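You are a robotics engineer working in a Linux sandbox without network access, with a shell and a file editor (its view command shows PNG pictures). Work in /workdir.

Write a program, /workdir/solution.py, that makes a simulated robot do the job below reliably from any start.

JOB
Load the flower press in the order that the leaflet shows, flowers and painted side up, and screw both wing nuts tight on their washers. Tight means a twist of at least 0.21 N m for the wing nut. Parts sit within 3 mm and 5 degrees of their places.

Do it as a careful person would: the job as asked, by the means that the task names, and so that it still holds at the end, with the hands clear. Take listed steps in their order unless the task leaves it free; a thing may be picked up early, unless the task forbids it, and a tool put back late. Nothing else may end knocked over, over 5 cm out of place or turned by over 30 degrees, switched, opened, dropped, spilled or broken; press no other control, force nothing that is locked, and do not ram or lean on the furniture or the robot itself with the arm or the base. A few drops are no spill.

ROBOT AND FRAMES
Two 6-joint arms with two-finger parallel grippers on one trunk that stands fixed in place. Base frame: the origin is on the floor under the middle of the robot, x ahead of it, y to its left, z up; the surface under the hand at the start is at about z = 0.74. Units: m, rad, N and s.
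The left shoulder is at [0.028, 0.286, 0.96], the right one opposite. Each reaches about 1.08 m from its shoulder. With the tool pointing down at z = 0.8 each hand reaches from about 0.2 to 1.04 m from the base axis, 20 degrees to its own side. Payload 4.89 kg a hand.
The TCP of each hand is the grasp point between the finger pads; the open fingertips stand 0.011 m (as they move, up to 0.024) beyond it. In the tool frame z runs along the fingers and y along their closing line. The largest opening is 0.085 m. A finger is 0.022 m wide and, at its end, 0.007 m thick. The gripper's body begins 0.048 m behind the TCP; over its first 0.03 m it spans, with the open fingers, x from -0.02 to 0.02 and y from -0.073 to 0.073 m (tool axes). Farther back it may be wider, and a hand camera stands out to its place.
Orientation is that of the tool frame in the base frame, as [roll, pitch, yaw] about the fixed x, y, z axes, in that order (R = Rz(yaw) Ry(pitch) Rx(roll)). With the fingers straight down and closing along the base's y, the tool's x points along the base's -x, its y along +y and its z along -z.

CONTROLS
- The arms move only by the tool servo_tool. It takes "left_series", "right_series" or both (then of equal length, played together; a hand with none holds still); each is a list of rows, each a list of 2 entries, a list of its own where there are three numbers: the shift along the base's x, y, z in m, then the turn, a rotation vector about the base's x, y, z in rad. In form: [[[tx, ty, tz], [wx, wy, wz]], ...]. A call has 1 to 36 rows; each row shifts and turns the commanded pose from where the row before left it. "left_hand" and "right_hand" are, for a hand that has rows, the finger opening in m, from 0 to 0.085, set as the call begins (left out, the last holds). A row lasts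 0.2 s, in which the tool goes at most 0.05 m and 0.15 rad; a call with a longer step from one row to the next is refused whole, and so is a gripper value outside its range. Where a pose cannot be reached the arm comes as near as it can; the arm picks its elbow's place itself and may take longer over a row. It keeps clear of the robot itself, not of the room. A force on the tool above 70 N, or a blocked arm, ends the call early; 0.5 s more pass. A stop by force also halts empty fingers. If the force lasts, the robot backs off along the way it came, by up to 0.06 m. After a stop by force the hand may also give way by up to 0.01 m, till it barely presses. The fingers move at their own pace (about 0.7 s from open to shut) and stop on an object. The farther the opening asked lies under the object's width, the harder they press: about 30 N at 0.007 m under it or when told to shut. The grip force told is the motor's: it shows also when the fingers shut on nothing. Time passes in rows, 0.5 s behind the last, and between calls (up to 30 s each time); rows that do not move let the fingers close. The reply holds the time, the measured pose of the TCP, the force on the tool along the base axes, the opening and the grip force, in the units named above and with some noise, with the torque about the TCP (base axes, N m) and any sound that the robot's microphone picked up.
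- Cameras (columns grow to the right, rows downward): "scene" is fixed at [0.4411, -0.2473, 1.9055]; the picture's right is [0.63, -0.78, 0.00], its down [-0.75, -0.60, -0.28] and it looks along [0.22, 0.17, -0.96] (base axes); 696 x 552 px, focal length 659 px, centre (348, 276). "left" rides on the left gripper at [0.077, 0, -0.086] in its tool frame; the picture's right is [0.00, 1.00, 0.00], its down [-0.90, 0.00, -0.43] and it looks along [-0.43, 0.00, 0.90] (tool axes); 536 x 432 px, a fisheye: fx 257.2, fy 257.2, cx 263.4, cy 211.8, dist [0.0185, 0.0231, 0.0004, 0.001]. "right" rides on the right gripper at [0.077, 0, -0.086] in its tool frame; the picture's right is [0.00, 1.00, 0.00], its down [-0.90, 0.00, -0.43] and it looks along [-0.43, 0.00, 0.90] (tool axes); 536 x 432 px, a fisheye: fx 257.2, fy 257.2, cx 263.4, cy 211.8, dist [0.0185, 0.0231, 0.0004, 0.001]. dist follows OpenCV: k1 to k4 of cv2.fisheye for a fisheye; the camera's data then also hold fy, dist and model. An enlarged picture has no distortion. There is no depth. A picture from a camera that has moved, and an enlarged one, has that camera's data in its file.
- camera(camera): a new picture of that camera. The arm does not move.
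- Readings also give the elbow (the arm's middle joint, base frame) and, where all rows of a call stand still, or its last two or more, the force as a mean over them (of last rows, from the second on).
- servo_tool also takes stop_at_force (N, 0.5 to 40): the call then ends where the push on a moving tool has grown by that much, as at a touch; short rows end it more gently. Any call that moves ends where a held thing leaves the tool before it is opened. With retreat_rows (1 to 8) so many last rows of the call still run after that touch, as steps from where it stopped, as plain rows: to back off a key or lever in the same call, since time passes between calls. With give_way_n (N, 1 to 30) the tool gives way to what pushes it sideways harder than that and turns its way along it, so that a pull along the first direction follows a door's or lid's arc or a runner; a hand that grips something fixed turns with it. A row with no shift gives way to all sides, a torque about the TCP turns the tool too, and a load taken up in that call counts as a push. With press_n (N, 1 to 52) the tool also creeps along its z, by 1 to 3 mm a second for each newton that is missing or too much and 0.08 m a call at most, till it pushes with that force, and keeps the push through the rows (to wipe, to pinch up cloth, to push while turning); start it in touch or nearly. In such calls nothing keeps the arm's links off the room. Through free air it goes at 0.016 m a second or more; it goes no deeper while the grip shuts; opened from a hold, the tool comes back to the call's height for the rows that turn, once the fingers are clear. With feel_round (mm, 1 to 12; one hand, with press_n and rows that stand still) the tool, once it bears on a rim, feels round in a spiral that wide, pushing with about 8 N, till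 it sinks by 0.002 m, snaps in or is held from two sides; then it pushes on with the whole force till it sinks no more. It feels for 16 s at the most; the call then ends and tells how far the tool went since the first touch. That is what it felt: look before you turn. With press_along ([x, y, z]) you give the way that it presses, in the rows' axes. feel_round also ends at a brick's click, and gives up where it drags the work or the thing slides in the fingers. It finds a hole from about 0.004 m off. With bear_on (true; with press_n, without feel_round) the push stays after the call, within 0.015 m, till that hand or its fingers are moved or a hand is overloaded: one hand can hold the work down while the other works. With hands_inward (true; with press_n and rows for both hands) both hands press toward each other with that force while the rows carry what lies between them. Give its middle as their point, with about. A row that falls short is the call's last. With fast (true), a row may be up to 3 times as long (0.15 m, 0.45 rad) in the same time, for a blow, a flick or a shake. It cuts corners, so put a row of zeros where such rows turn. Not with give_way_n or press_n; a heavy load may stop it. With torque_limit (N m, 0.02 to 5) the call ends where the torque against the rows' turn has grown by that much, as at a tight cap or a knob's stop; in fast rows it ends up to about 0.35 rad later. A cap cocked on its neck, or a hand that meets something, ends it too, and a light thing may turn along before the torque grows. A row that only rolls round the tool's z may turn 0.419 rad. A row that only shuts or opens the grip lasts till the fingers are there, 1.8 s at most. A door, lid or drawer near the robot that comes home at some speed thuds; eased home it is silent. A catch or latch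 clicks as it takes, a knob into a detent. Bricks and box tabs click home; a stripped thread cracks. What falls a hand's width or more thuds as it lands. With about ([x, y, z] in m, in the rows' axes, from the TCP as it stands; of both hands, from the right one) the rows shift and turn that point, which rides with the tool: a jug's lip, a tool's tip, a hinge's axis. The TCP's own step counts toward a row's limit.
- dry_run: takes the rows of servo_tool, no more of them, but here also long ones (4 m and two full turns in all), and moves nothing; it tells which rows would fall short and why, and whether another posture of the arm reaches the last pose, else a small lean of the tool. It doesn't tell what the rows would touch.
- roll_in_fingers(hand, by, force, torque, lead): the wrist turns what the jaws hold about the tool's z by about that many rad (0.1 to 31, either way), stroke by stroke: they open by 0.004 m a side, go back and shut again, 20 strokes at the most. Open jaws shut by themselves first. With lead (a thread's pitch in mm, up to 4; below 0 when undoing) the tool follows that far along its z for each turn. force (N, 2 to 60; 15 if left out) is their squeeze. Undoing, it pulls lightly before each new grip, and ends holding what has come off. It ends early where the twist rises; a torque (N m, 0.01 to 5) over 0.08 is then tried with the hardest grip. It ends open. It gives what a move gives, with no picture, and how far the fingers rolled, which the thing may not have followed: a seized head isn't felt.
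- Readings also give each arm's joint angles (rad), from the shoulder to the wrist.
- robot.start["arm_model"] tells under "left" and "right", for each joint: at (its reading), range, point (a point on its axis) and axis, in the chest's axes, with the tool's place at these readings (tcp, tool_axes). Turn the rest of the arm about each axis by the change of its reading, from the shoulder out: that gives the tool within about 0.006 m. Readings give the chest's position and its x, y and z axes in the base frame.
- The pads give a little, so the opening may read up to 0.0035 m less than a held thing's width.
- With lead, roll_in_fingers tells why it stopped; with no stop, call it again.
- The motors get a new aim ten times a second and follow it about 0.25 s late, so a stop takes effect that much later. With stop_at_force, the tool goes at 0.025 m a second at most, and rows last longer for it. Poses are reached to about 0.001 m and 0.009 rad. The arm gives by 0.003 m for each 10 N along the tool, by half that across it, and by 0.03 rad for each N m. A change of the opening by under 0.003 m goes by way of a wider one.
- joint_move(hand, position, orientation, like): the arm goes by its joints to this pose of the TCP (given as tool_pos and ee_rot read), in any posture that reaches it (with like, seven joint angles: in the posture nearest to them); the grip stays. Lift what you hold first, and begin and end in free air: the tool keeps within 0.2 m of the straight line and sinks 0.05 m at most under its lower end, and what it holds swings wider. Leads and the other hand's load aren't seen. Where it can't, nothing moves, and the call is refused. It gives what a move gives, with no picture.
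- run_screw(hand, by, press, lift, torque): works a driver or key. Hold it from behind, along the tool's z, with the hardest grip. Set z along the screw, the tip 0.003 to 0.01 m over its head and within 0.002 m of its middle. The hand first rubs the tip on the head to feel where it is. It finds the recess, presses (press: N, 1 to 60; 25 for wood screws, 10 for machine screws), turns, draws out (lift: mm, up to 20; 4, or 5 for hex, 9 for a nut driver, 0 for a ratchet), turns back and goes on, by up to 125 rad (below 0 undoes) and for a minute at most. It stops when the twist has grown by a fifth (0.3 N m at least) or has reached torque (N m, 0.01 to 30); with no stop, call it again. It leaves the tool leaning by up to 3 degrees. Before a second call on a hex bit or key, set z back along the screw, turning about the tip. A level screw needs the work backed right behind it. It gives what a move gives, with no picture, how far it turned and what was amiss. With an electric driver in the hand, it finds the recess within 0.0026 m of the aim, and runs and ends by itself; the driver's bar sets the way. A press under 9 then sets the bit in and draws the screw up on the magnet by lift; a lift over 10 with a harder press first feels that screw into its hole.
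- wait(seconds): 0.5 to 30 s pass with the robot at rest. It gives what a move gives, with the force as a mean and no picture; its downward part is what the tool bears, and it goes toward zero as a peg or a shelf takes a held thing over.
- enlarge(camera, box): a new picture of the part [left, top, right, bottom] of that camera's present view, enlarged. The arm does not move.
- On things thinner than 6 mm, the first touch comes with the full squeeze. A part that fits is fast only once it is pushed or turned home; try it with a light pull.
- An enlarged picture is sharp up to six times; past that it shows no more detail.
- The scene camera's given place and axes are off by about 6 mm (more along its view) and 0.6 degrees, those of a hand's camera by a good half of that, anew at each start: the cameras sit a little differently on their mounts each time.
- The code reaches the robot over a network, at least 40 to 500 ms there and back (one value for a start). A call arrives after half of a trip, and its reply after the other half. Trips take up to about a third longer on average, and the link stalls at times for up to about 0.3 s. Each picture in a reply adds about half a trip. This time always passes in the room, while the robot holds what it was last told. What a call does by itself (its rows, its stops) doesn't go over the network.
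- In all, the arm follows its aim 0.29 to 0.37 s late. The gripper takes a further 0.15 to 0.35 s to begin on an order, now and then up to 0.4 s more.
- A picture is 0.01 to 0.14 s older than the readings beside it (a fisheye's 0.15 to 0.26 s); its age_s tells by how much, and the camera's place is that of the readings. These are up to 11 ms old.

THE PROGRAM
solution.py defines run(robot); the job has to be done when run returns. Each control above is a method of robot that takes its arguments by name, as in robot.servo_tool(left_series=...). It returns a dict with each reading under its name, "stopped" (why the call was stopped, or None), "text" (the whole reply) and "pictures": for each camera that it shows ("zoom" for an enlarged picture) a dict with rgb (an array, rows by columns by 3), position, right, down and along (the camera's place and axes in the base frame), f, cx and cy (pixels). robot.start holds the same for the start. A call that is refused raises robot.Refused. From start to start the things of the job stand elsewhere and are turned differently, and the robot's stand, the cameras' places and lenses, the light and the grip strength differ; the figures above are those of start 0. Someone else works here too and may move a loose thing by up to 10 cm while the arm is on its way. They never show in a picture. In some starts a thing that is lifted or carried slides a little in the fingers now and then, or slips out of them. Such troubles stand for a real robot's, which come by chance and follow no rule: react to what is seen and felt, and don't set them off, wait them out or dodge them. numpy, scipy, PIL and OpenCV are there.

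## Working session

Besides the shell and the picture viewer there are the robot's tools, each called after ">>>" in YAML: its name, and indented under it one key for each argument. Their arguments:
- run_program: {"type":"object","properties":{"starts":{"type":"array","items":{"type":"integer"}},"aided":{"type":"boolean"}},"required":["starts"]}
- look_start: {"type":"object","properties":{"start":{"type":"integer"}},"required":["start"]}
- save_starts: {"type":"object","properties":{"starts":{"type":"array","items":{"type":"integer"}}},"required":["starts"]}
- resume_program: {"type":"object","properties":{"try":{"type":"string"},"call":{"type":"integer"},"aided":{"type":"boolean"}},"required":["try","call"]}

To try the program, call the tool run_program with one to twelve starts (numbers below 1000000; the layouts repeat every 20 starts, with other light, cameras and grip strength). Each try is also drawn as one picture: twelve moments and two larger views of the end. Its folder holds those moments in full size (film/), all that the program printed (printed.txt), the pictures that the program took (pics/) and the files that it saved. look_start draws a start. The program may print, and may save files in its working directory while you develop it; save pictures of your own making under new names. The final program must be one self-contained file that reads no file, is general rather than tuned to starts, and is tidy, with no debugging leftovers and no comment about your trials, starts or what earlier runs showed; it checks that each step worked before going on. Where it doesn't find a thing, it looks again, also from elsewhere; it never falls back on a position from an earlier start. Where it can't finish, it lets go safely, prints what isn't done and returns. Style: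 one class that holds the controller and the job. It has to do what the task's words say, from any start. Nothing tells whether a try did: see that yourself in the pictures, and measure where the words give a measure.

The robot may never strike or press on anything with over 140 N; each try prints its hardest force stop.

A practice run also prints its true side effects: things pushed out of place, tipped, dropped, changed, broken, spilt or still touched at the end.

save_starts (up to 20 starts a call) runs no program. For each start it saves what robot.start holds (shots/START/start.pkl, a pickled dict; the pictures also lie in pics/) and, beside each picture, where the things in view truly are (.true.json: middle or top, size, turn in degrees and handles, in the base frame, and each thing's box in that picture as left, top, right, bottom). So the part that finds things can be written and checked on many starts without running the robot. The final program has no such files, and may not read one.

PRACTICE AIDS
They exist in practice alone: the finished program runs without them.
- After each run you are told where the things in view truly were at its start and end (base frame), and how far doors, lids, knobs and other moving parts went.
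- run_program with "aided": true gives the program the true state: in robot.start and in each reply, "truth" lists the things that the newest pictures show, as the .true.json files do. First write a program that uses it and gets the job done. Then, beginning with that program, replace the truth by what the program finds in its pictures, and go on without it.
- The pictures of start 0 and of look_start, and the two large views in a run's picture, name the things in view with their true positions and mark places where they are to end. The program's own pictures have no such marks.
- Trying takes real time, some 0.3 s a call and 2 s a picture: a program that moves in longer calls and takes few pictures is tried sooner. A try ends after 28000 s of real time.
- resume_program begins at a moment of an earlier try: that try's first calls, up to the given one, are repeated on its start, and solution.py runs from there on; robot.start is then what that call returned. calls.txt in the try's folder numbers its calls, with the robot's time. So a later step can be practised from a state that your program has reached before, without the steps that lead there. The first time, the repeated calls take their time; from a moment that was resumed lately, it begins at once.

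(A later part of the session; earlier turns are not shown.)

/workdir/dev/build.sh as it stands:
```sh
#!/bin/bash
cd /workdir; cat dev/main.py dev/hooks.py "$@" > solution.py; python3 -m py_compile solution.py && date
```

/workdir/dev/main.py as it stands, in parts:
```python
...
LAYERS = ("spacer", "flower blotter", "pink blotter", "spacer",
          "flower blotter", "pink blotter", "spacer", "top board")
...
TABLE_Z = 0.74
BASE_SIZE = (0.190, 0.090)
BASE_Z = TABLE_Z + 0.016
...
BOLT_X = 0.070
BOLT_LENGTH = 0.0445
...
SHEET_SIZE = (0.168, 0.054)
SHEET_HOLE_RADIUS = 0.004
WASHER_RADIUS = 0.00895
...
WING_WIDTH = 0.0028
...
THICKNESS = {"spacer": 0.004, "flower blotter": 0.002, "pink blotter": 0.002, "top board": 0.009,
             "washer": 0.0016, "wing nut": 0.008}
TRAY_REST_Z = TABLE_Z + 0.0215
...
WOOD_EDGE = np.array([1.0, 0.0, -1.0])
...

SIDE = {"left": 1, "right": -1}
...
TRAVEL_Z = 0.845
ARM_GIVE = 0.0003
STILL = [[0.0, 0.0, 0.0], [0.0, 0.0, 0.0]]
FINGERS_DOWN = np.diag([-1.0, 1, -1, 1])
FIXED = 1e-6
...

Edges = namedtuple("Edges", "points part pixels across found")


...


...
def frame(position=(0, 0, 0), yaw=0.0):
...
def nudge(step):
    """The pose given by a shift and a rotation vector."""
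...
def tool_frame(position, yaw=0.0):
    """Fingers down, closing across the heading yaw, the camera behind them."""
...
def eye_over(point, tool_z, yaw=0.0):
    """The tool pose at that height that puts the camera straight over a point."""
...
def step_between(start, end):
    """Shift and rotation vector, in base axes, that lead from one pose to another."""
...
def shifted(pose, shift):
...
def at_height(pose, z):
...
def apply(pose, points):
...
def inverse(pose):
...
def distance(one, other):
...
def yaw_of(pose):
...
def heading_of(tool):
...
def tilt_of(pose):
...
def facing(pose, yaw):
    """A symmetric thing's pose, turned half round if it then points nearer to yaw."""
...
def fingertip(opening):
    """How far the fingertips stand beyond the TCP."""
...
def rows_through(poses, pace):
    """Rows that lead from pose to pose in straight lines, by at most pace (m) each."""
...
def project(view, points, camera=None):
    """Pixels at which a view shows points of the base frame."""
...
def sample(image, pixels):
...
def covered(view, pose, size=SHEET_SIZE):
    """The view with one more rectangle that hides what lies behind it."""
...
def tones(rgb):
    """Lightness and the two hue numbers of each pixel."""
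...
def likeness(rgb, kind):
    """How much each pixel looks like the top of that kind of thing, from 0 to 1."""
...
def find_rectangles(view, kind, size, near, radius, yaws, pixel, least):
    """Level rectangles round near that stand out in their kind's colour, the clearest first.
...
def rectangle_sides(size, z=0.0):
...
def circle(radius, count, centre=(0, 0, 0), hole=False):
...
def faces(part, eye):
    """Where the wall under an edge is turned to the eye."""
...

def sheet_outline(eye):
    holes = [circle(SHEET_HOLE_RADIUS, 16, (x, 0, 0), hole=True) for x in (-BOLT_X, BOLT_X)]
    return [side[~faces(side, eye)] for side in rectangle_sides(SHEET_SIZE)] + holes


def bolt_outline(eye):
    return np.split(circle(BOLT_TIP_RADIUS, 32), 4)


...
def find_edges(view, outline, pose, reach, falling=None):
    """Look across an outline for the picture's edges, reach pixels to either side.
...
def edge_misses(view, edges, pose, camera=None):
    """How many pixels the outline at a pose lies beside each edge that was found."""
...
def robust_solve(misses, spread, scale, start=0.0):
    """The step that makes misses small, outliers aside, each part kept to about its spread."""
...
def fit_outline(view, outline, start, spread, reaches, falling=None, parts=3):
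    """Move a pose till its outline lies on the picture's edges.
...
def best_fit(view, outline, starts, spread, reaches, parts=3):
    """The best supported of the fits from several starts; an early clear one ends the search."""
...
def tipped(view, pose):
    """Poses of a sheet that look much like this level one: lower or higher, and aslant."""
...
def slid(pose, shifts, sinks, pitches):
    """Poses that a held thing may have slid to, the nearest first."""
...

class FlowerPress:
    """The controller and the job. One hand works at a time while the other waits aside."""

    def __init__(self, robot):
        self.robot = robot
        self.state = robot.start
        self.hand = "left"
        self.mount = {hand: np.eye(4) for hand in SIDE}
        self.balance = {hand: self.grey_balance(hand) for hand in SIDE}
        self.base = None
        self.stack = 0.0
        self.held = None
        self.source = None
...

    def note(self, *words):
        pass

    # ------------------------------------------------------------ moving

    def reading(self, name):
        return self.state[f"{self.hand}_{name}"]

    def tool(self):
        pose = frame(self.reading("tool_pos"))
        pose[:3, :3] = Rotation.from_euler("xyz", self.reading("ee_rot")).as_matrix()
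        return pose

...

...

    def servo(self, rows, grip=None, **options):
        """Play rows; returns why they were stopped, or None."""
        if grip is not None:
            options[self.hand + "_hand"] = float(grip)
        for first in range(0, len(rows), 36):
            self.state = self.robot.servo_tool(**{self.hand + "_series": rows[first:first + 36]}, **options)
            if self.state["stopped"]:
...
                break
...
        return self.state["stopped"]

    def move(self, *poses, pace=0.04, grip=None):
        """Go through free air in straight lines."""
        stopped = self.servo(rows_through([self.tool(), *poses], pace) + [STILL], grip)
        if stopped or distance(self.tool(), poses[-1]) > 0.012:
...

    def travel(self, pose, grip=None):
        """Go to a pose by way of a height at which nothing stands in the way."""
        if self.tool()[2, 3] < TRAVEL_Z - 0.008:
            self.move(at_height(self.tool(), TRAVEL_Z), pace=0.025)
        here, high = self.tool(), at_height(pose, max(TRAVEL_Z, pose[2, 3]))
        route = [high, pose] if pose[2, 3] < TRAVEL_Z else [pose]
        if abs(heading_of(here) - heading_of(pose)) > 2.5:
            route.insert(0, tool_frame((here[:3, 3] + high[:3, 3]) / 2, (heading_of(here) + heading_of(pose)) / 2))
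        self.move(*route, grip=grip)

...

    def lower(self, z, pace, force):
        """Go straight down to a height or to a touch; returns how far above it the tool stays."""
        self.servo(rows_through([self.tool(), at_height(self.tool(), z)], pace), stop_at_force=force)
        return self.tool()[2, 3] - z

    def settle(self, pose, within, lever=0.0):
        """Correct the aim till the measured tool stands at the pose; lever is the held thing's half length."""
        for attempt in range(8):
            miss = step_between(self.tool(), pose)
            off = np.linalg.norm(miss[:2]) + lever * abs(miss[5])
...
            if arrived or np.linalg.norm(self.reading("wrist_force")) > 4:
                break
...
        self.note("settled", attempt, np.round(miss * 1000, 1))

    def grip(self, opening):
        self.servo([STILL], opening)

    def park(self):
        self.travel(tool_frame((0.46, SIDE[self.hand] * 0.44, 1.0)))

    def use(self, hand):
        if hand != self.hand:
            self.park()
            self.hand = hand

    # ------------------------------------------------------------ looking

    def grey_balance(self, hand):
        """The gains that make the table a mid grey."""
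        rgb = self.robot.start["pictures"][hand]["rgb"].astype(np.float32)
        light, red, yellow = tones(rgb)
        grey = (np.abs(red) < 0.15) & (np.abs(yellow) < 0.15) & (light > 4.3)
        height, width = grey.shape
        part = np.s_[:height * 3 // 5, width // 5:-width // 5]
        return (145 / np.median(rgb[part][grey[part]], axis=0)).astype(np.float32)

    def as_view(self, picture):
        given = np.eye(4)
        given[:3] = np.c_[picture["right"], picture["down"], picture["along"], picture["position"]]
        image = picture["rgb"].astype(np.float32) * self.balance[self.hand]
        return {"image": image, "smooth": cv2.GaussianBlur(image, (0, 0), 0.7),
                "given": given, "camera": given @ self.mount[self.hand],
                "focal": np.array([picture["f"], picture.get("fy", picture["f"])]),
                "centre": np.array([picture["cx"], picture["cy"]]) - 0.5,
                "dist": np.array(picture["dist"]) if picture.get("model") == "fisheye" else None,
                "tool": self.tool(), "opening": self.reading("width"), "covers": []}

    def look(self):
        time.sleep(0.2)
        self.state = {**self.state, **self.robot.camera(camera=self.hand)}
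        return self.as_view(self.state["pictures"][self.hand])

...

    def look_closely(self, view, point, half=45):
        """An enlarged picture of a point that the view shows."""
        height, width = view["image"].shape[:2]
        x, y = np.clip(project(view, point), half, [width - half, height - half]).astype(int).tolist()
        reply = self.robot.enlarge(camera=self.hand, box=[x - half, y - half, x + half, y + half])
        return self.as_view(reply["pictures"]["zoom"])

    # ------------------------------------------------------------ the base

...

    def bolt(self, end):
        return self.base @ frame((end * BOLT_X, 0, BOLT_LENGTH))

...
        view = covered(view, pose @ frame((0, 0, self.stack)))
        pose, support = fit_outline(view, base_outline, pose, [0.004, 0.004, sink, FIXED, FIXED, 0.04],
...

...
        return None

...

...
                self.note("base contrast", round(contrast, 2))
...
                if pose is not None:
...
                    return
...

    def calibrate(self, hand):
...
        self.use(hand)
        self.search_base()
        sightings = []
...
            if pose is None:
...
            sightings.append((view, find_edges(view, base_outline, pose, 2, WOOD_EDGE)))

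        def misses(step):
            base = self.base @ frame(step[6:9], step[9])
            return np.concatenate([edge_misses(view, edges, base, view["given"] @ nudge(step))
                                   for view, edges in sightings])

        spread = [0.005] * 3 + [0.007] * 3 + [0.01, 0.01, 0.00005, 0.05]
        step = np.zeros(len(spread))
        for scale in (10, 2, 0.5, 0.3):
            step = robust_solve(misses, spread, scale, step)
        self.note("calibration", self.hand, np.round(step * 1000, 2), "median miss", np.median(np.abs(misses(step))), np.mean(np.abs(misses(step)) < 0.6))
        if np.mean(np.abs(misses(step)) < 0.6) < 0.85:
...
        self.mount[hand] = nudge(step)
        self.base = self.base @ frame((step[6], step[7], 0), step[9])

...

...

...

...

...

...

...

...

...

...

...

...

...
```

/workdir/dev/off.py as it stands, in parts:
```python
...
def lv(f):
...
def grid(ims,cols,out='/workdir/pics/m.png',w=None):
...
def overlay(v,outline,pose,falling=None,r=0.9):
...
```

```bash
cd /workdir/dev && grep -n "def tipped\|def find_rectangles\|class FlowerPress" main.py && python3 - <<'EOF'
s=open('main.py').read()
i=s.index('class FlowerPress:')
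head=s[:i]
head=head.replace('''SIDE = {"left": 1, "right": -1}
TRAVEL_Z = 0.845
''','''SIDE = {"left": 1, "right": -1}
REACH = 0.895
TRAVEL_Z = 0.845
''').replace('''Edges = namedtuple("Edges", "points part pixels across found")
''','''Edges = namedtuple("Edges", "points part pixels across found")


class Setback(Exception):
    """A step did not go as it should and has to be started afresh."""
''')
body='''class FlowerPress:
    """The controller and the job. One hand works at a time while the other waits aside."""

    def __init__(self, robot):
        self.robot = robot
        self.state = robot.start
        self.hand = "left"
        self.mount = {hand: np.eye(4) for hand in SIDE}
        self.balance = {hand: self.grey_balance(hand) for hand in SIDE}
        self.base = None
        self.stack = 0.0
        self.held = None
        self.source = None
        self.lost_at = None

    def note(self, *words):
        pass

    # ------------------------------------------------------------ moving

    def reading(self, name):
        return self.state[f"{self.hand}_{name}"]

    def tool(self):
        pose = frame(self.reading("tool_pos"))
        pose[:3, :3] = Rotation.from_euler("xyz", self.reading("ee_rot")).as_matrix()
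        return pose

    def from_shoulder(self, pose, hand):
        """The level way from an arm's first axis to a pose."""
        axis = np.add(self.robot.start["arm_model"][hand]["point"][0], self.robot.start["chest position"])
        return pose[:2, 3] - axis[:2]

    def stretch(self, pose, hand):
        return np.linalg.norm(self.from_shoulder(pose, hand))

    def servo(self, rows, grip=None, **options):
        """Play rows; returns why they were stopped, or None."""
        if grip is not None:
            options[self.hand + "_hand"] = float(grip)
        for first in range(0, len(rows), 36):
            self.state = self.robot.servo_tool(**{self.hand + "_series": rows[first:first + 36]}, **options)
            if self.state["stopped"]:
                self.note("stopped:", self.state["stopped"][:90], self.reading("tool_pos"))
                break
        if self.held is not None and "left the tool" in (self.state["stopped"] or ""):
            self.lose_hold()
        return self.state["stopped"]

    def move(self, *poses, pace=0.04, grip=None):
        """Go through free air in straight lines."""
        stopped = self.servo(rows_through([self.tool(), *poses], pace) + [STILL], grip)
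        if stopped or distance(self.tool(), poses[-1]) > 0.012:
            raise Setback(stopped or "a pose is out of reach")

    def travel(self, pose, grip=None):
        """Go to a pose by way of a height at which nothing stands in the way."""
        if self.tool()[2, 3] < TRAVEL_Z - 0.008:
            self.move(at_height(self.tool(), TRAVEL_Z), pace=0.025)
        here, high = self.tool(), at_height(pose, max(TRAVEL_Z, pose[2, 3]))
        route = [high, pose] if pose[2, 3] < TRAVEL_Z else [pose]
        if abs(heading_of(here) - heading_of(pose)) > 2.5:
            route.insert(0, tool_frame((here[:3, 3] + high[:3, 3]) / 2, (heading_of(here) + heading_of(pose)) / 2))
        self.move(*route, grip=grip)

    def carry(self, place):
        """Lift the held thing, gently at first, and take it level to a place at that height."""
        thing = self.tool() @ self.held
        free = at_height(thing, max(thing[2, 3], min(thing[2, 3] + 0.012, place[2, 3])))
        high = frame(np.r_[thing[:2, 3], max(thing[2, 3], place[2, 3])], yaw_of(thing))
        half = frame((high[:3, 3] + place[:3, 3]) / 2, (yaw_of(high) + yaw_of(place)) / 2)
        route = [pose @ inverse(self.held) for pose in (thing, free, high, half, place)]
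        if self.servo(rows_through(route[:2], 0.006) + rows_through(route[1:], 0.04) + [STILL]):
            raise Setback(self.state["stopped"])

    def lower(self, z, pace, force):
        """Go straight down to a height or to a touch; returns how far above it the tool stays."""
        self.servo(rows_through([self.tool(), at_height(self.tool(), z)], pace), stop_at_force=force)
        return self.tool()[2, 3] - z

    def settle(self, pose, within, lever=0.0):
        """Correct the aim till the measured tool stands at the pose; lever is the held thing's half length."""
        for attempt in range(8):
            miss = step_between(self.tool(), pose)
            off = np.linalg.norm(miss[:2]) + lever * abs(miss[5])
            arrived = off < within * (1 + attempt / 6) and abs(miss[2]) < 0.0015
            if arrived or np.linalg.norm(self.reading("wrist_force")) > 4:
                break
            share = 1.0 if np.linalg.norm(miss[:3]) > 0.003 else 0.8
            if self.servo(rows_through([np.eye(4), nudge(share * miss)], 0.02)):
                raise Setback(self.state["stopped"])
        self.note("settled", attempt, np.round(miss * 1000, 1))

    def grip(self, opening):
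        self.servo([STILL], opening)

    def park(self):
        self.travel(tool_frame((0.46, SIDE[self.hand] * 0.44, 1.0)))

    def use(self, hand):
        if hand != self.hand:
            self.park()
            self.hand = hand

    # ------------------------------------------------------------ looking

    def grey_balance(self, hand):
        """The gains that make the table a mid grey."""
        rgb = self.robot.start["pictures"][hand]["rgb"].astype(np.float32)
        light, red, yellow = tones(rgb)
        grey = (np.abs(red) < 0.15) & (np.abs(yellow) < 0.15) & (light > 4.3)
        height, width = grey.shape
        part = np.s_[:height * 3 // 5, width // 5:-width // 5]
        return (145 / np.median(rgb[part][grey[part]], axis=0)).astype(np.float32)

    def as_view(self, picture):
        given = np.eye(4)
        given[:3] = np.c_[picture["right"], picture["down"], picture["along"], picture["position"]]
        image = picture["rgb"].astype(np.float32) * self.balance[self.hand]
        return {"image": image, "smooth": cv2.GaussianBlur(image, (0, 0), 0.7),
                "given": given, "camera": given @ self.mount[self.hand],
                "focal": np.array([picture["f"], picture.get("fy", picture["f"])]),
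                "centre": np.array([picture["cx"], picture["cy"]]) - 0.5,
                "dist": np.array(picture["dist"]) if picture.get("model") == "fisheye" else None,
                "tool": self.tool(), "opening": self.reading("width"), "covers": []}

    def look(self):
        time.sleep(0.2)
        self.state = {**self.state, **self.robot.camera(camera=self.hand)}
        return self.as_view(self.state["pictures"][self.hand])

    def look_from(self, pose):
        """A view from a pose of the open hand, or from as near to it as the arm reaches."""
        way = self.from_shoulder(pose, self.hand)
        beyond = max(0, np.linalg.norm(way) - REACH + 0.3 * (pose[2, 3] - TRAVEL_Z))
        self.travel(shifted(pose, np.r_[-beyond * way / np.linalg.norm(way), 0]), grip=0.085)
        return self.look()

    def look_closely(self, view, point, half=45):
        """An enlarged picture of a point that the view shows."""
        height, width = view["image"].shape[:2]
        x, y = np.clip(project(view, point), half, [width - half, height - half]).astype(int).tolist()
        reply = self.robot.enlarge(camera=self.hand, box=[x - half, y - half, x + half, y + half])
        return self.as_view(reply["pictures"]["zoom"])

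    # ------------------------------------------------------------ the base

    def top(self, above=0.0):
        """The pose of the stack's top face, or of a place above it."""
        return self.base @ frame((0, 0, self.stack + above))

    def bolt(self, end):
        return self.base @ frame((end * BOLT_X, 0, BOLT_LENGTH))

    def fit_base(self, view, pose, sides, sink=FIXED, reaches=(10, 6, 3, 2)):
        """The base's pose near a guess, or None unless so many of its sides show there."""
        view = covered(view, pose @ frame((0, 0, self.stack)))
        pose, support = fit_outline(view, base_outline, pose, [0.004, 0.004, sink, FIXED, FIXED, 0.04],
                                    reaches, WOOD_EDGE, sides)
        self.note("base", np.round(pose[:3, 3], 4), round(yaw_of(pose), 4), "support", round(support, 2), sides)
        return pose if support > (0.8 if sides == 4 else 0.65) else None

    def spot_base(self, view, rough, sides):
        """The base's pose within a few centimetres of a rough one, or None."""
        yaws = yaw_of(rough) + np.radians(np.arange(-6, 7, 2))
        for pose, _ in find_rectangles(view, "base", BASE_SIZE, rough[:3, 3], 0.03, yaws, 0.002, 0.3):
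            return self.fit_base(view, pose, sides, 0.005)
        return None

    def look_at_base(self, pose):
        return self.look_from(eye_over(apply(pose, (-0.025, 0, 0)), 0.86, yaw_of(pose)))

    def search_base(self):
        """Look over the table for the base and make sure of it from straight above."""
        for x, y in ((0.63, 0.0), (0.47, 0.0), (0.72, 0.0), (0.62, 0.14), (0.62, -0.14), (0.45, 0.14), (0.45, -0.14)):
            view = self.look_from(eye_over((x, y), 1.0))
            found = find_rectangles(view, "base", BASE_SIZE, np.array([x, y, BASE_Z]), 0.28, ALL_YAWS, 0.002, 0.47)
            for rough, contrast in islice(found, 2):
                self.note("base contrast", round(contrast, 2))
                rough = facing(rough, 0.0 if self.base is None else yaw_of(self.base))
                pose = self.spot_base(self.look_at_base(facing(rough, 0.0)), rough, 4)
                if pose is not None:
                    self.base = at_height(pose, BASE_Z)
                    return
        raise Setback("the press base is not in sight")

    def calibrate(self, hand):
        """Find how a hand's camera sits on its mount, from views of the base from several sides."""
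        self.use(hand)
        self.search_base()
        sightings = []
        for yaw, back, tool_z in ((1.45, 0.03, 0.85), (0.7, 0.05, 0.94), (0.0, 0.05, 0.87),
                                  (-0.7, 0.0, 0.93), (-1.45, 0.02, 0.85)):
            view = self.look_from(eye_over(self.base[:3, 3], tool_z, yaw * SIDE[hand]) @ frame((back, 0, 0)))
            pose = self.spot_base(view, self.base, 2)
            if pose is None:
                raise Setback("the press base has moved")
            sightings.append((view, find_edges(view, base_outline, pose, 2, WOOD_EDGE)))

        def misses(step):
            base = self.base @ frame(step[6:9], step[9])
            return np.concatenate([edge_misses(view, edges, base, view["given"] @ nudge(step))
                                   for view, edges in sightings])

        spread = [0.005] * 3 + [0.007] * 3 + [0.01, 0.01, 0.00005, 0.05]
        step = np.zeros(len(spread))
        for scale in (10, 2, 0.5, 0.3):
            step = robust_solve(misses, spread, scale, step)
        self.note("calibration", self.hand, np.round(step * 1000, 2), "median miss", np.median(np.abs(misses(step))), np.mean(np.abs(misses(step)) < 0.6))
        if np.mean(np.abs(misses(step)) < 0.6) < 0.85:
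            raise Setback("the views of the press base do not agree")
        self.mount[hand] = nudge(step)
        self.base = self.base @ frame((step[6], step[7], 0), step[9])

    def inspect(self):
        """Measure the base from straight above, searching for it if it has moved; returns the view."""
        for _ in range(2):
            view = self.look_at_base(facing(self.base, 0.0))
            pose = self.fit_base(view, self.base, 3)
            if pose is not None:
                self.base = pose
                return view
            self.search_base()
        raise Setback("the press base cannot be measured")

    def look_at_bolt(self, end):
        """A view from straight above a bolt, with the base measured in it."""
        for _ in range(2):
            view = self.look_from(eye_over(self.bolt(end)[:3, 3], TRAVEL_Z, 1.5 * SIDE[self.hand]))
            pose = self.fit_base(view, self.base, 3)
            if pose is not None:
                self.base = pose
                return view
            self.search_base()
        raise Setback("the press base cannot be measured")

    def measure_bolt(self, end):
        view = self.look_at_bolt(end)
        rough = self.bolt(end)
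        starts = [shifted(rough, (x, y, 0)) for x, y in product((0, -0.0012, 0.0012), repeat=2)]
        tip, support = best_fit(self.look_closely(view, rough[:3, 3]), bolt_outline, starts,
                                [0.001, 0.001, FIXED, FIXED, FIXED, FIXED], (8, 5, 3), 4)
        self.note("bolt", np.round(tip[:3, 3], 4), np.round((tip - rough)[:3, 3] * 1000, 2), "support", round(support, 2))
        return (tip if support > 0.7 else rough)[:3, 3]

    # ------------------------------------------------------------ finding loose things

    def spot(self, view, kind, near, radius):
        """Rough poses of things of a kind round the point near, the likeliest first."""
        close = radius < 0.1
        if kind in LAYERS:
            size, yaws, pixel, least = SHEET_SIZE, ALL_YAWS, 0.002, 0.3 if close else 0.4
        elif kind == "washer":
            size, yaws, pixel, least = (0.013, 0.013), [0.0], 0.0005 if close else 0.001, 0.55
        else:
            size, yaws, pixel, least = (0.031, 0.007), ALL_YAWS[::2 if close else 5], 0.0005 if close else 0.001, 0.15
        found = list(islice(find_rectangles(view, kind, size, near, radius, yaws, pixel, 0.5 * least), 3))
        self.note(kind, [(np.round(p[:2, 3], 3).tolist(), round(yaw_of(p), 2), round(c, 2)) for p, c in found])
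        return [pose for pose, contrast in found if contrast > least]

    def find(self, kind, hands):
        """Look over the table, first where a part was lost; the hand that finds one stays in use."""
        level = TABLE_Z + 0.012 if kind == "wing nut" else TRAY_REST_Z + THICKNESS[kind]
        spots = [(hand, x, SIDE[hand] * y, 1.0, 0.36)
                 for x, y in ((0.57, 0.30), (0.68, 0.26), (0.43, 0.24)) for hand in hands]
        if self.lost_at is not None:
            spots.insert(0, (self.hand, *self.lost_at, 0.93, 0.15))
            self.lost_at = None
        for hand, x, y, tool_z, radius in spots:
            self.use(hand)
            view = self.look_from(eye_over((x, y), tool_z))
            for rough in self.spot(view, kind, np.array([x + 0.1 * radius, y, level]), radius):
                if self.stretch(rough, hand) < REACH + 0.02 and not self.on_bolt(kind, rough):
                    thing = self.measure_sheet(kind, rough) if kind in LAYERS else self.measure_small(kind, rough)
                    if thing is not None:
                        return thing
        raise Setback(f"no {kind} is in sight")

    def on_bolt(self, kind, pose):
        """Whether a washer or a nut, seen at a rough pose, may be one that is already fitted."""
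        return kind not in LAYERS and any(np.linalg.norm((pose - self.bolt(end))[:2, 3]) < 0.03 for end in (-1, 1))

    def measure_sheet(self, kind, rough):
        """A sheet from straight above, level or aslant; None if it does not show there."""
        for _ in range(3):
            rough = facing(rough, 0.0)
            view = self.look_from(tool_frame(np.r_[rough[:2, 3], TRAVEL_Z], yaw_of(rough)))
            found = self.spot(view, kind, rough[:3, 3], 0.04)
            if not found:
                return None
            before, rough = rough, facing(found[0], yaw_of(rough))
            if distance(before, rough) < 0.015:
                break
        sheet, support = best_fit(view, sheet_outline, tipped(view, rough),
                                  [0.004, 0.004, 0.008, 0.06, 0.05, 0.04], (10, 6, 3, 2), 5)
        self.note("sheet", np.round(sheet[:3, 3], 4), round(yaw_of(sheet), 3), "tilt", round(tilt_of(sheet), 3), "support", round(support, 2))
        if support < 0.55:
            return None
        return sheet if tilt_of(sheet) > 0.06 else frame(sheet[:3, 3], yaw_of(sheet))

    def measure_small(self, kind, rough):
        """A washer or a wing nut from straight above; None if it does not show there, lying level."""
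        for _ in range(3):
            x, y = rough[:2, 3]
            near_leaflet = x > 0.6 and abs(y) < 0.42
            view = self.look_from(eye_over((x, y), TRAVEL_Z, 1.5 * SIDE[self.hand] * near_leaflet))
            found = self.spot(view, kind, rough[:3, 3], 0.04)
            if not found:
                return None
            before, rough = rough, found[0]
            if distance(before, rough) < 0.012:
                break
        return self.fit_small(view, kind, rough)

    def fit_small(self, view, kind, rough):
        starts = [rough @ frame((x, y, 0)) for y, x in product((0, -0.0015, 0.0015), (0, -0.0015, 0.0015, -0.003, 0.003))]
        outline, turn = (washer_outline, FIXED) if kind == "washer" else (nut_outline, 0.1)
        pose, support = best_fit(self.look_closely(view, rough[:3, 3]), outline, starts,
                                 [0.003, 0.003, 0.01, FIXED, FIXED, turn], (14, 8, 4, 2), 4)
        self.note("small", kind, np.round(pose[:3, 3], 4), round(yaw_of(pose), 3), "support", round(support, 2))
        return pose if support > 0.6 else None

    # ------------------------------------------------------------ holding

    def take(self, thing, width, opening, depth, least, along=0.0):
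        """Grip a thing across its width; returns False if the fingers cannot get down beside it.

        The fingertips go depth below its top face, or at least least where they meet something.
        """
        low_edge = min(apply(thing, (along, side * width / 2, 0))[2] for side in (-1, 1))
        grasp = tool_frame(np.r_[apply(thing, (along, 0, 0))[:2], low_edge + fingertip(width) - depth], yaw_of(thing))
        above = shifted(grasp, (0, 0, max(depth, 0.008) + 0.004 + width * abs(thing[2, 1])))
        self.travel(above, grip=opening)
        self.settle(above, 0.0008, 0.04)
        short = self.lower(grasp[2, 3], 0.003, 3)
        if self.state["stopped"]:
            self.move(shifted(self.tool(), (0, 0, fingertip(width) - fingertip(opening))))
            short = self.tool()[2, 3] - grasp[2, 3]
        self.note("take short", round(short, 4))
        if depth - short < least:
            return False
        self.source = self.tool()
        self.grip(max(width - 0.008, 0))
        self.held = inverse(self.source) @ thing
        self.held[1, 3] = 0
        self.note("grip", self.reading("width"), self.reading("grasp_force"), self.reading("wrist_force"), np.round(self.held[:3, 3] * 1000, 2))
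        self.check_hold(width)
        return True

    def grips(self, width):
        return max(0.85 * width - 0.002, 0.0012) < self.reading("width") < width + 0.002 and self.reading("grasp_force") > 5

    def check_hold(self, width):
        if not self.grips(width):
            self.lose_hold()

    def lose_hold(self):
        self.held = None
        self.lost_at = self.tool()[:2, 3]
        raise Setback("the part has slipped out of the fingers")

    def release(self, opening):
        self.held = None
        self.grip(opening)

    def let_go(self):
        """Put back what the fingers still hold, open them and lift the hand."""
        if self.held is not None:
            self.travel(shifted(self.source, (0, 0, 0.02)))
            self.settle(shifted(self.source, (0, 0, 0.016)), 0.0008)
            self.lower(self.source[2, 3], 0.003, 3)
        self.release(min(self.reading("width") + 0.01, 0.085))
        self.move(at_height(self.tool(), max(TRAVEL_Z, self.tool()[2, 3])), pace=0.02)

    def measure_held(self, kind):
        """See how the thing sits in the fingers; returns the view and how far it has slid."""
        view = self.look()
        before = view["tool"] @ self.held
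        if kind in LAYERS:
            self.check_hold(SHEET_SIZE[1])
            starts = slid(before, (0, -0.006, 0.006, -0.012, 0.012), (0, 0.005), (0, -0.1, 0.1))
            starts += tipped(view, view["tool"] @ frame(self.held[:3, 3]) @ FINGERS_DOWN)
            pose, support = best_fit(view, sheet_outline, starts, [0.003, 0.0005, 0.003, 0.03, 0.05, 0.005], (5, 3, 2), 4)
        else:
            width, outline = (2 * WASHER_RADIUS, washer_outline) if kind == "washer" else (WING_WIDTH, held_nut_outline)
            self.check_hold(width)
            starts = slid(before, (0, -0.001, 0.001, -0.002, 0.002), (0, 0.001, 0.003, 0.005), (0,))
            pose, support = best_fit(self.look_closely(view, before[:3, 3]), outline, starts,
                                     [0.001, 0.0003, 0.001, 0.005, 0.03, FIXED], (8, 5, 3), 2)
        self.note("held", np.round((inverse(view["tool"]) @ pose)[:3, 3] * 1000, 2), np.round(step_between(FINGERS_DOWN, inverse(view["tool"]) @ pose)[3:] * 1000), "support", round(support, 2))
        if support < 0.6:
            return view, 0.0
        self.held = inverse(view["tool"]) @ pose
        lever = BOLT_X if kind in LAYERS else 0.0
        slide = step_between(before, pose)
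        return view, np.linalg.norm(slide[:3]) + lever * np.linalg.norm(slide[3:])

    def follow_base(self, view):
        """Keep track of the base with a part in hand; returns how far it has shifted."""
        pose = self.fit_base(view, self.base, 2, reaches=(6, 3, 2))
        if pose is None:
            raise Setback("the press base has moved")
        shift, self.base = pose @ inverse(self.base), pose
        return shift

    # ------------------------------------------------------------ the layers

    def lay_sheet(self, kind):
        sheet = self.find(kind, sorted(SIDE, key=lambda hand: hand != self.hand))
        if not any(self.take(sheet, SHEET_SIZE[1], 0.066, THICKNESS[kind] + 0.005, 0.001, along)
                   for along in (0, -0.03, 0.03, -0.055, 0.055)):
            raise Setback(f"the fingers cannot get round the {kind}")
        self.thread_sheet(kind)
        self.lower(BASE_Z + self.stack + fingertip(SHEET_SIZE[1]) + 0.001, 0.005, 8)
        self.note("down", self.reading("tool_pos"), self.reading("wrist_force"))
        self.release(0.066)

    def thread_sheet(self, kind):
        """Bring the held sheet's holes over both bolts and a little way down them."""
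        def place(gap, aside=0.0):
            return facing(self.base, 0.0) @ frame((0, aside, BOLT_LENGTH + gap + THICKNESS[kind]))

        for _ in range(4):
            self.carry(place(0.012, 0.012))
            view, _ = self.measure_held(kind)
            self.follow_base(covered(view, view["tool"] @ self.held))
            self.settle(place(0.007) @ inverse(self.held), 0.0008, BOLT_X)
            short = self.lower((place(-0.008) @ inverse(self.held))[2, 3], 0.003, 4)
            _, slide = self.measure_held(kind)
            self.note("in: short", round(short, 4), "slide", round(slide, 4))
            if (self.tool() @ self.held)[2, 3] < place(-0.004)[2, 3] and tilt_of(self.tool() @ self.held) < 0.05:
                return
        raise Setback(f"the {kind} does not go onto the bolts")

    def sheet_lies(self, kind):
        """Whether a sheet of this kind now tops the stack; if so it is counted."""
        view = self.inspect()
        place = self.top(THICKNESS[kind])
        sheet, support = fit_outline(view, sheet_outline, place, [0.002, 0.002, 0.003, 0.02, 0.02, 0.02], (5, 3, 2), parts=5)
        face = apply(place, [(x, y, 0) for x in np.linspace(-0.06, 0.06, 25) for y in (-0.022, -0.017, 0.017, 0.022)])
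        colour = likeness(sample(view["image"], project(view, face)[None]), kind).mean()
        self.note("placed", np.round(step_between(np.eye(4), inverse(place) @ sheet) * 1000, 1), "support", round(support, 2), "colour", round(colour, 2))
        if support < 0.55 or colour < 0.3 or np.linalg.norm((sheet - place)[:2, 3]) > 0.003:
            return False
        self.stack += THICKNESS[kind]
        return True

    # ------------------------------------------------------------ washers and nuts

    def fetch_small(self, kind, end):
        """Find a washer or a nut, by the hand nearer to its bolt if it can; returns it and the bolt's tip."""
        thing = self.find(kind, sorted(SIDE, key=lambda hand: self.stretch(self.bolt(end), hand)))
        tip = self.measure_bolt(end)
        thing = self.measure_small(kind, thing)
        if thing is None:
            raise Setback(f"the {kind} is no longer where it was seen")
        return thing, tip

    def thread_small(self, kind, tip):
        """Bring the held washer or nut over a bolt's tip and down it."""
        def place(gap):
            return frame(tip + (0, 0, gap + THICKNESS[kind]), yaw) @ frame((shift, 0, 0))

        yaw = np.clip(heading_of(self.tool()), -1.5, 1.5)
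        for shift in (0.0, 0.0, 0.001, -0.001, 0.0):
            self.carry(place(0.014 if kind == "washer" else 0.009))
            view, _ = self.measure_held(kind)
            moved = apply(self.follow_base(view), tip)
            self.note("tip moved", np.round((moved - tip) * 1000, 2))
            tip = moved if np.linalg.norm(moved - tip) > 0.001 else tip
            self.settle(place(0.005) @ inverse(self.held), 0.0004)
            short = self.lower((place(-0.0075) @ inverse(self.held))[2, 3], 0.002, 2.5)
            self.note("in: short", round(short, 4))
            if short < 0.003:
                return
        raise Setback(f"the {kind} does not go onto the bolt")

    def lay_washer(self, end):
        washer, tip = self.fetch_small("washer", end)
        if not self.take(frame(washer[:3, 3]), 2 * WASHER_RADIUS, 0.026, 0.007, 0.0008):
            raise Setback("the fingers cannot get round the washer")
        self.thread_small("washer", tip)
        self.lower(BASE_Z + self.stack + fingertip(0.018) + 0.001, 0.003, 6)
        self.release(0.03)

    def washer_lies(self, end):
        view = self.look_at_bolt(end)
        washer = self.fit_small(view, "washer", self.top(THICKNESS["washer"]) @ frame((end * BOLT_X, 0, 0)))
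        return washer is not None and np.linalg.norm((washer - self.bolt(end))[:2, 3]) < 0.003

    def start_nut(self, end):
        nut, tip = self.fetch_small("wing nut", end)
        nut = facing(nut, 0.9 * nut[1, 3])
        if not any(self.take(nut, WING_WIDTH, 0.008, -0.0015, -0.004, along) for along in (0, -0.009, 0.009)):
            raise Setback("the fingers cannot get round the wing nut")
        self.thread_small("wing nut", tip)
        self.release(0.042)

    def nut_stands(self, end):
        view = self.look_at_bolt(end)
        found = self.spot(view, "wing nut", self.bolt(end)[:3, 3], 0.008)
        return bool(found) and self.fit_small(view, "wing nut", found[0]) is not None

    # ------------------------------------------------------------ the job

    def attempt(self, act, check, subject):
        """Do a step till its check shows that it worked; returns what stood in its way, or None."""
        trouble = None
        for _ in range(6):
            try:
                try:
                    act(subject)
                    if check is None:
                        return None
                    trouble = "the part is not in its place"
                except (Setback, self.robot.Refused) as setback:
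                    trouble = setback
                    self.note("SETBACK", trouble)
                    self.let_go()
                if check is not None and check(subject):
                    return None
            except (Setback, self.robot.Refused) as setback:
                trouble = setback
                self.note("SETBACK 2", trouble)
        return trouble

    def steps(self):
        """Each step's name, what does it, what checks it and what it concerns."""
        steps = [(f"finding the press with the {hand} hand", self.calibrate, None, hand) for hand in ("right", "left")]
        steps += [(f"layer {number} ({kind})", self.lay_sheet, self.sheet_lies, kind) for number, kind in enumerate(LAYERS, 1)]
        steps += [(f"washer {number}", self.lay_washer, self.washer_lies, end) for number, end in enumerate((1, -1), 1)]
        steps += [(f"setting on wing nut {number}", self.start_nut, self.nut_stands, end) for number, end in enumerate((1, -1), 1)]
        return steps

    def do_job(self):
        steps = self.steps()
        for index, (name, *step) in enumerate(steps):
            self.note("STEP", name)
            trouble = self.attempt(*step)
            if trouble is not None:
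                print(f"Stopped: {trouble}. Not done: " + ", ".join(name for name, *_ in steps[index:index + 1]))
                self.let_go()
                break
        else:
            print("The press is loaded and both wing nuts are tight.")
        self.park()


def run(robot):
    FlowerPress(robot).do_job()
'''
head=head.replace('FIXED = 1e-6\n','FIXED = 1e-6\nALL_YAWS = np.radians(np.arange(-90, 90, 3))\n')
open('main.py','w').write(head+body)
EOF
cat > t10.py <<'EOF'
from off import *
import time
for r,kind in (('009_start18:63','pink blotter'),('009_start4:87','pink blotter'),('009_start4:14','spacer'),('009_start4:33','flower blotter'),('009_start13:28','pink blotter')):
    v=lv(r); t=time.time()
    ims=globals().setdefault('ims',[])
    for p,c in islice(find_rectangles(v,kind,SHEET_SIZE,np.r_[v['tool'][:2,3],TRAY_REST_Z+THICKNESS[kind]],0.04,ALL_YAWS,0.002,0.3),1):
        s,sup=best_fit(v,sheet_outline,tipped(v,p),[0.004, 0.004, 0.008, 0.06, 0.05, 0.04], (10, 6, 3, 2), 5)
        print(r,round(c,2),s[:3,3],yaw_of(s),s[2,:2],round(sup,2),round(time.time()-t,2))
        ims.append(overlay(v,sheet_outline,s))
    print([ (t['centre'],t['tilt']) for t in v['truth'] if kind.split()[0] in t['name'] and np.linalg.norm(np.array(t['centre'][:2])-v['tool'][:2,3])<0.03])
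grid(ims[:3],3)
EOF
python3 t10.py
```

```text
214:def find_rectangles(view, kind, size, near, radius, yaws, pixel, least):
400:def tipped(view, pose):
413:class FlowerPress:
009_start18:63 0.69 [ 0.5942 -0.0935  0.756 ] -0.005554554390520385 [-0.0305  0.421 ] 0.54 0.4
[([0.594, -0.094, 0.753], 26)]
009_start4:87 0.83 [0.6769 0.2753 0.7661] -0.11143756847169686 [-0.0025 -0.0906] 0.84 0.06
[([0.677, 0.275, 0.766], 5)]
009_start4:14 0.66 [0.6835 0.39   0.7651] -0.1203561847163523 [0.0038 0.0018] 0.98 0.06
[([0.683, 0.39, 0.764], 0)]
009_start4:33 0.72 [0.6741 0.3124 0.7636] -0.12031044404610801 [-0.0009 -0.0007] 0.99 0.06
[([0.674, 0.312, 0.763], 0)]
009_start13:28 0.82 [0.7221 0.3275 0.7639] -0.038887402201677475 [0.0001 0.0011] 0.86 0.06
[([0.722, 0.328, 0.763], 0)]
```

View /workdir/pics/m.png

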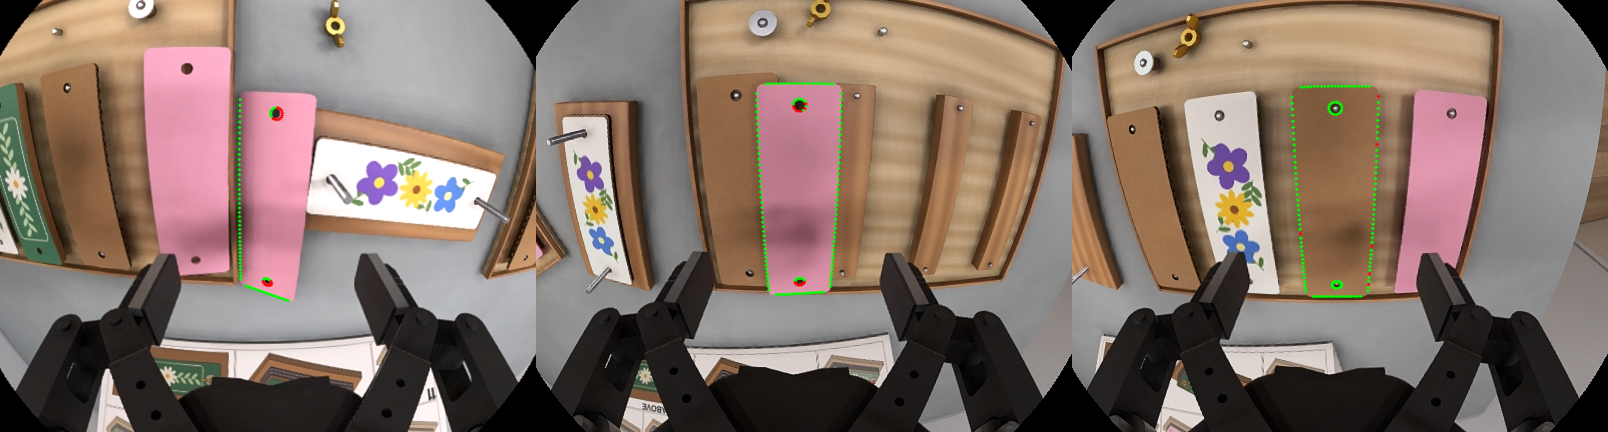

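```bash
cd /workdir/dev && python3 - <<'EOF'
s=open('main.py').read()
a=s.index('def sheet_outline'); b=s.index('def bolt_outline')
s=s[:a]+'''def sheet_outline(kind):
    """Sides and holes. A blotter's wall has the colour of its top, so there the lower edge shows."""
    def outline(eye):
        parts = rectangle_sides(SHEET_SIZE) + [circle(SHEET_HOLE_RADIUS, 16, (x, 0, 0), hole=True)
                                               for x in (-BOLT_X, BOLT_X)]
        for part in parts:
            part[faces(part, eye), 0, 2] = -THICKNESS[kind] * ("blotter" in kind)
        return parts
    return outline


'''+s[b:]
s=s.replace('view, sheet_outline,','view, sheet_outline(kind),')
open('main.py','w').write(s)
EOF
sed -i 's/sheet_outline,/sheet_outline(kind),/g' t10.py; python3 t10.py; cd ..; dev/build.sh
```

```text
009_start18:63 0.69 [ 0.5942 -0.0943  0.7531] -0.0035187128101462563 [0.001  0.4528] 0.95 0.48
[([0.594, -0.094, 0.753], 26)]
009_start4:87 0.83 [0.6769 0.2753 0.7662] -0.11130376736991475 [-0.0021 -0.093 ] 0.97 0.06
[([0.677, 0.275, 0.766], 5)]
009_start4:14 0.66 [0.6835 0.39   0.7651] -0.1203561847163523 [0.0038 0.0018] 0.98 0.06
[([0.683, 0.39, 0.764], 0)]
009_start4:33 0.72 [0.6741 0.3124 0.7636] -0.12038126019123184 [-0.0004 -0.0024] 0.95 0.06
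[([0.674, 0.312, 0.763], 0)]
009_start13:28 0.82 [0.7221 0.3275 0.764 ] -0.039012395760306025 [0.0011 0.0044] 0.91 0.06
[([0.722, 0.328, 0.763], 0)]
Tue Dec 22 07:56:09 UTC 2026
```

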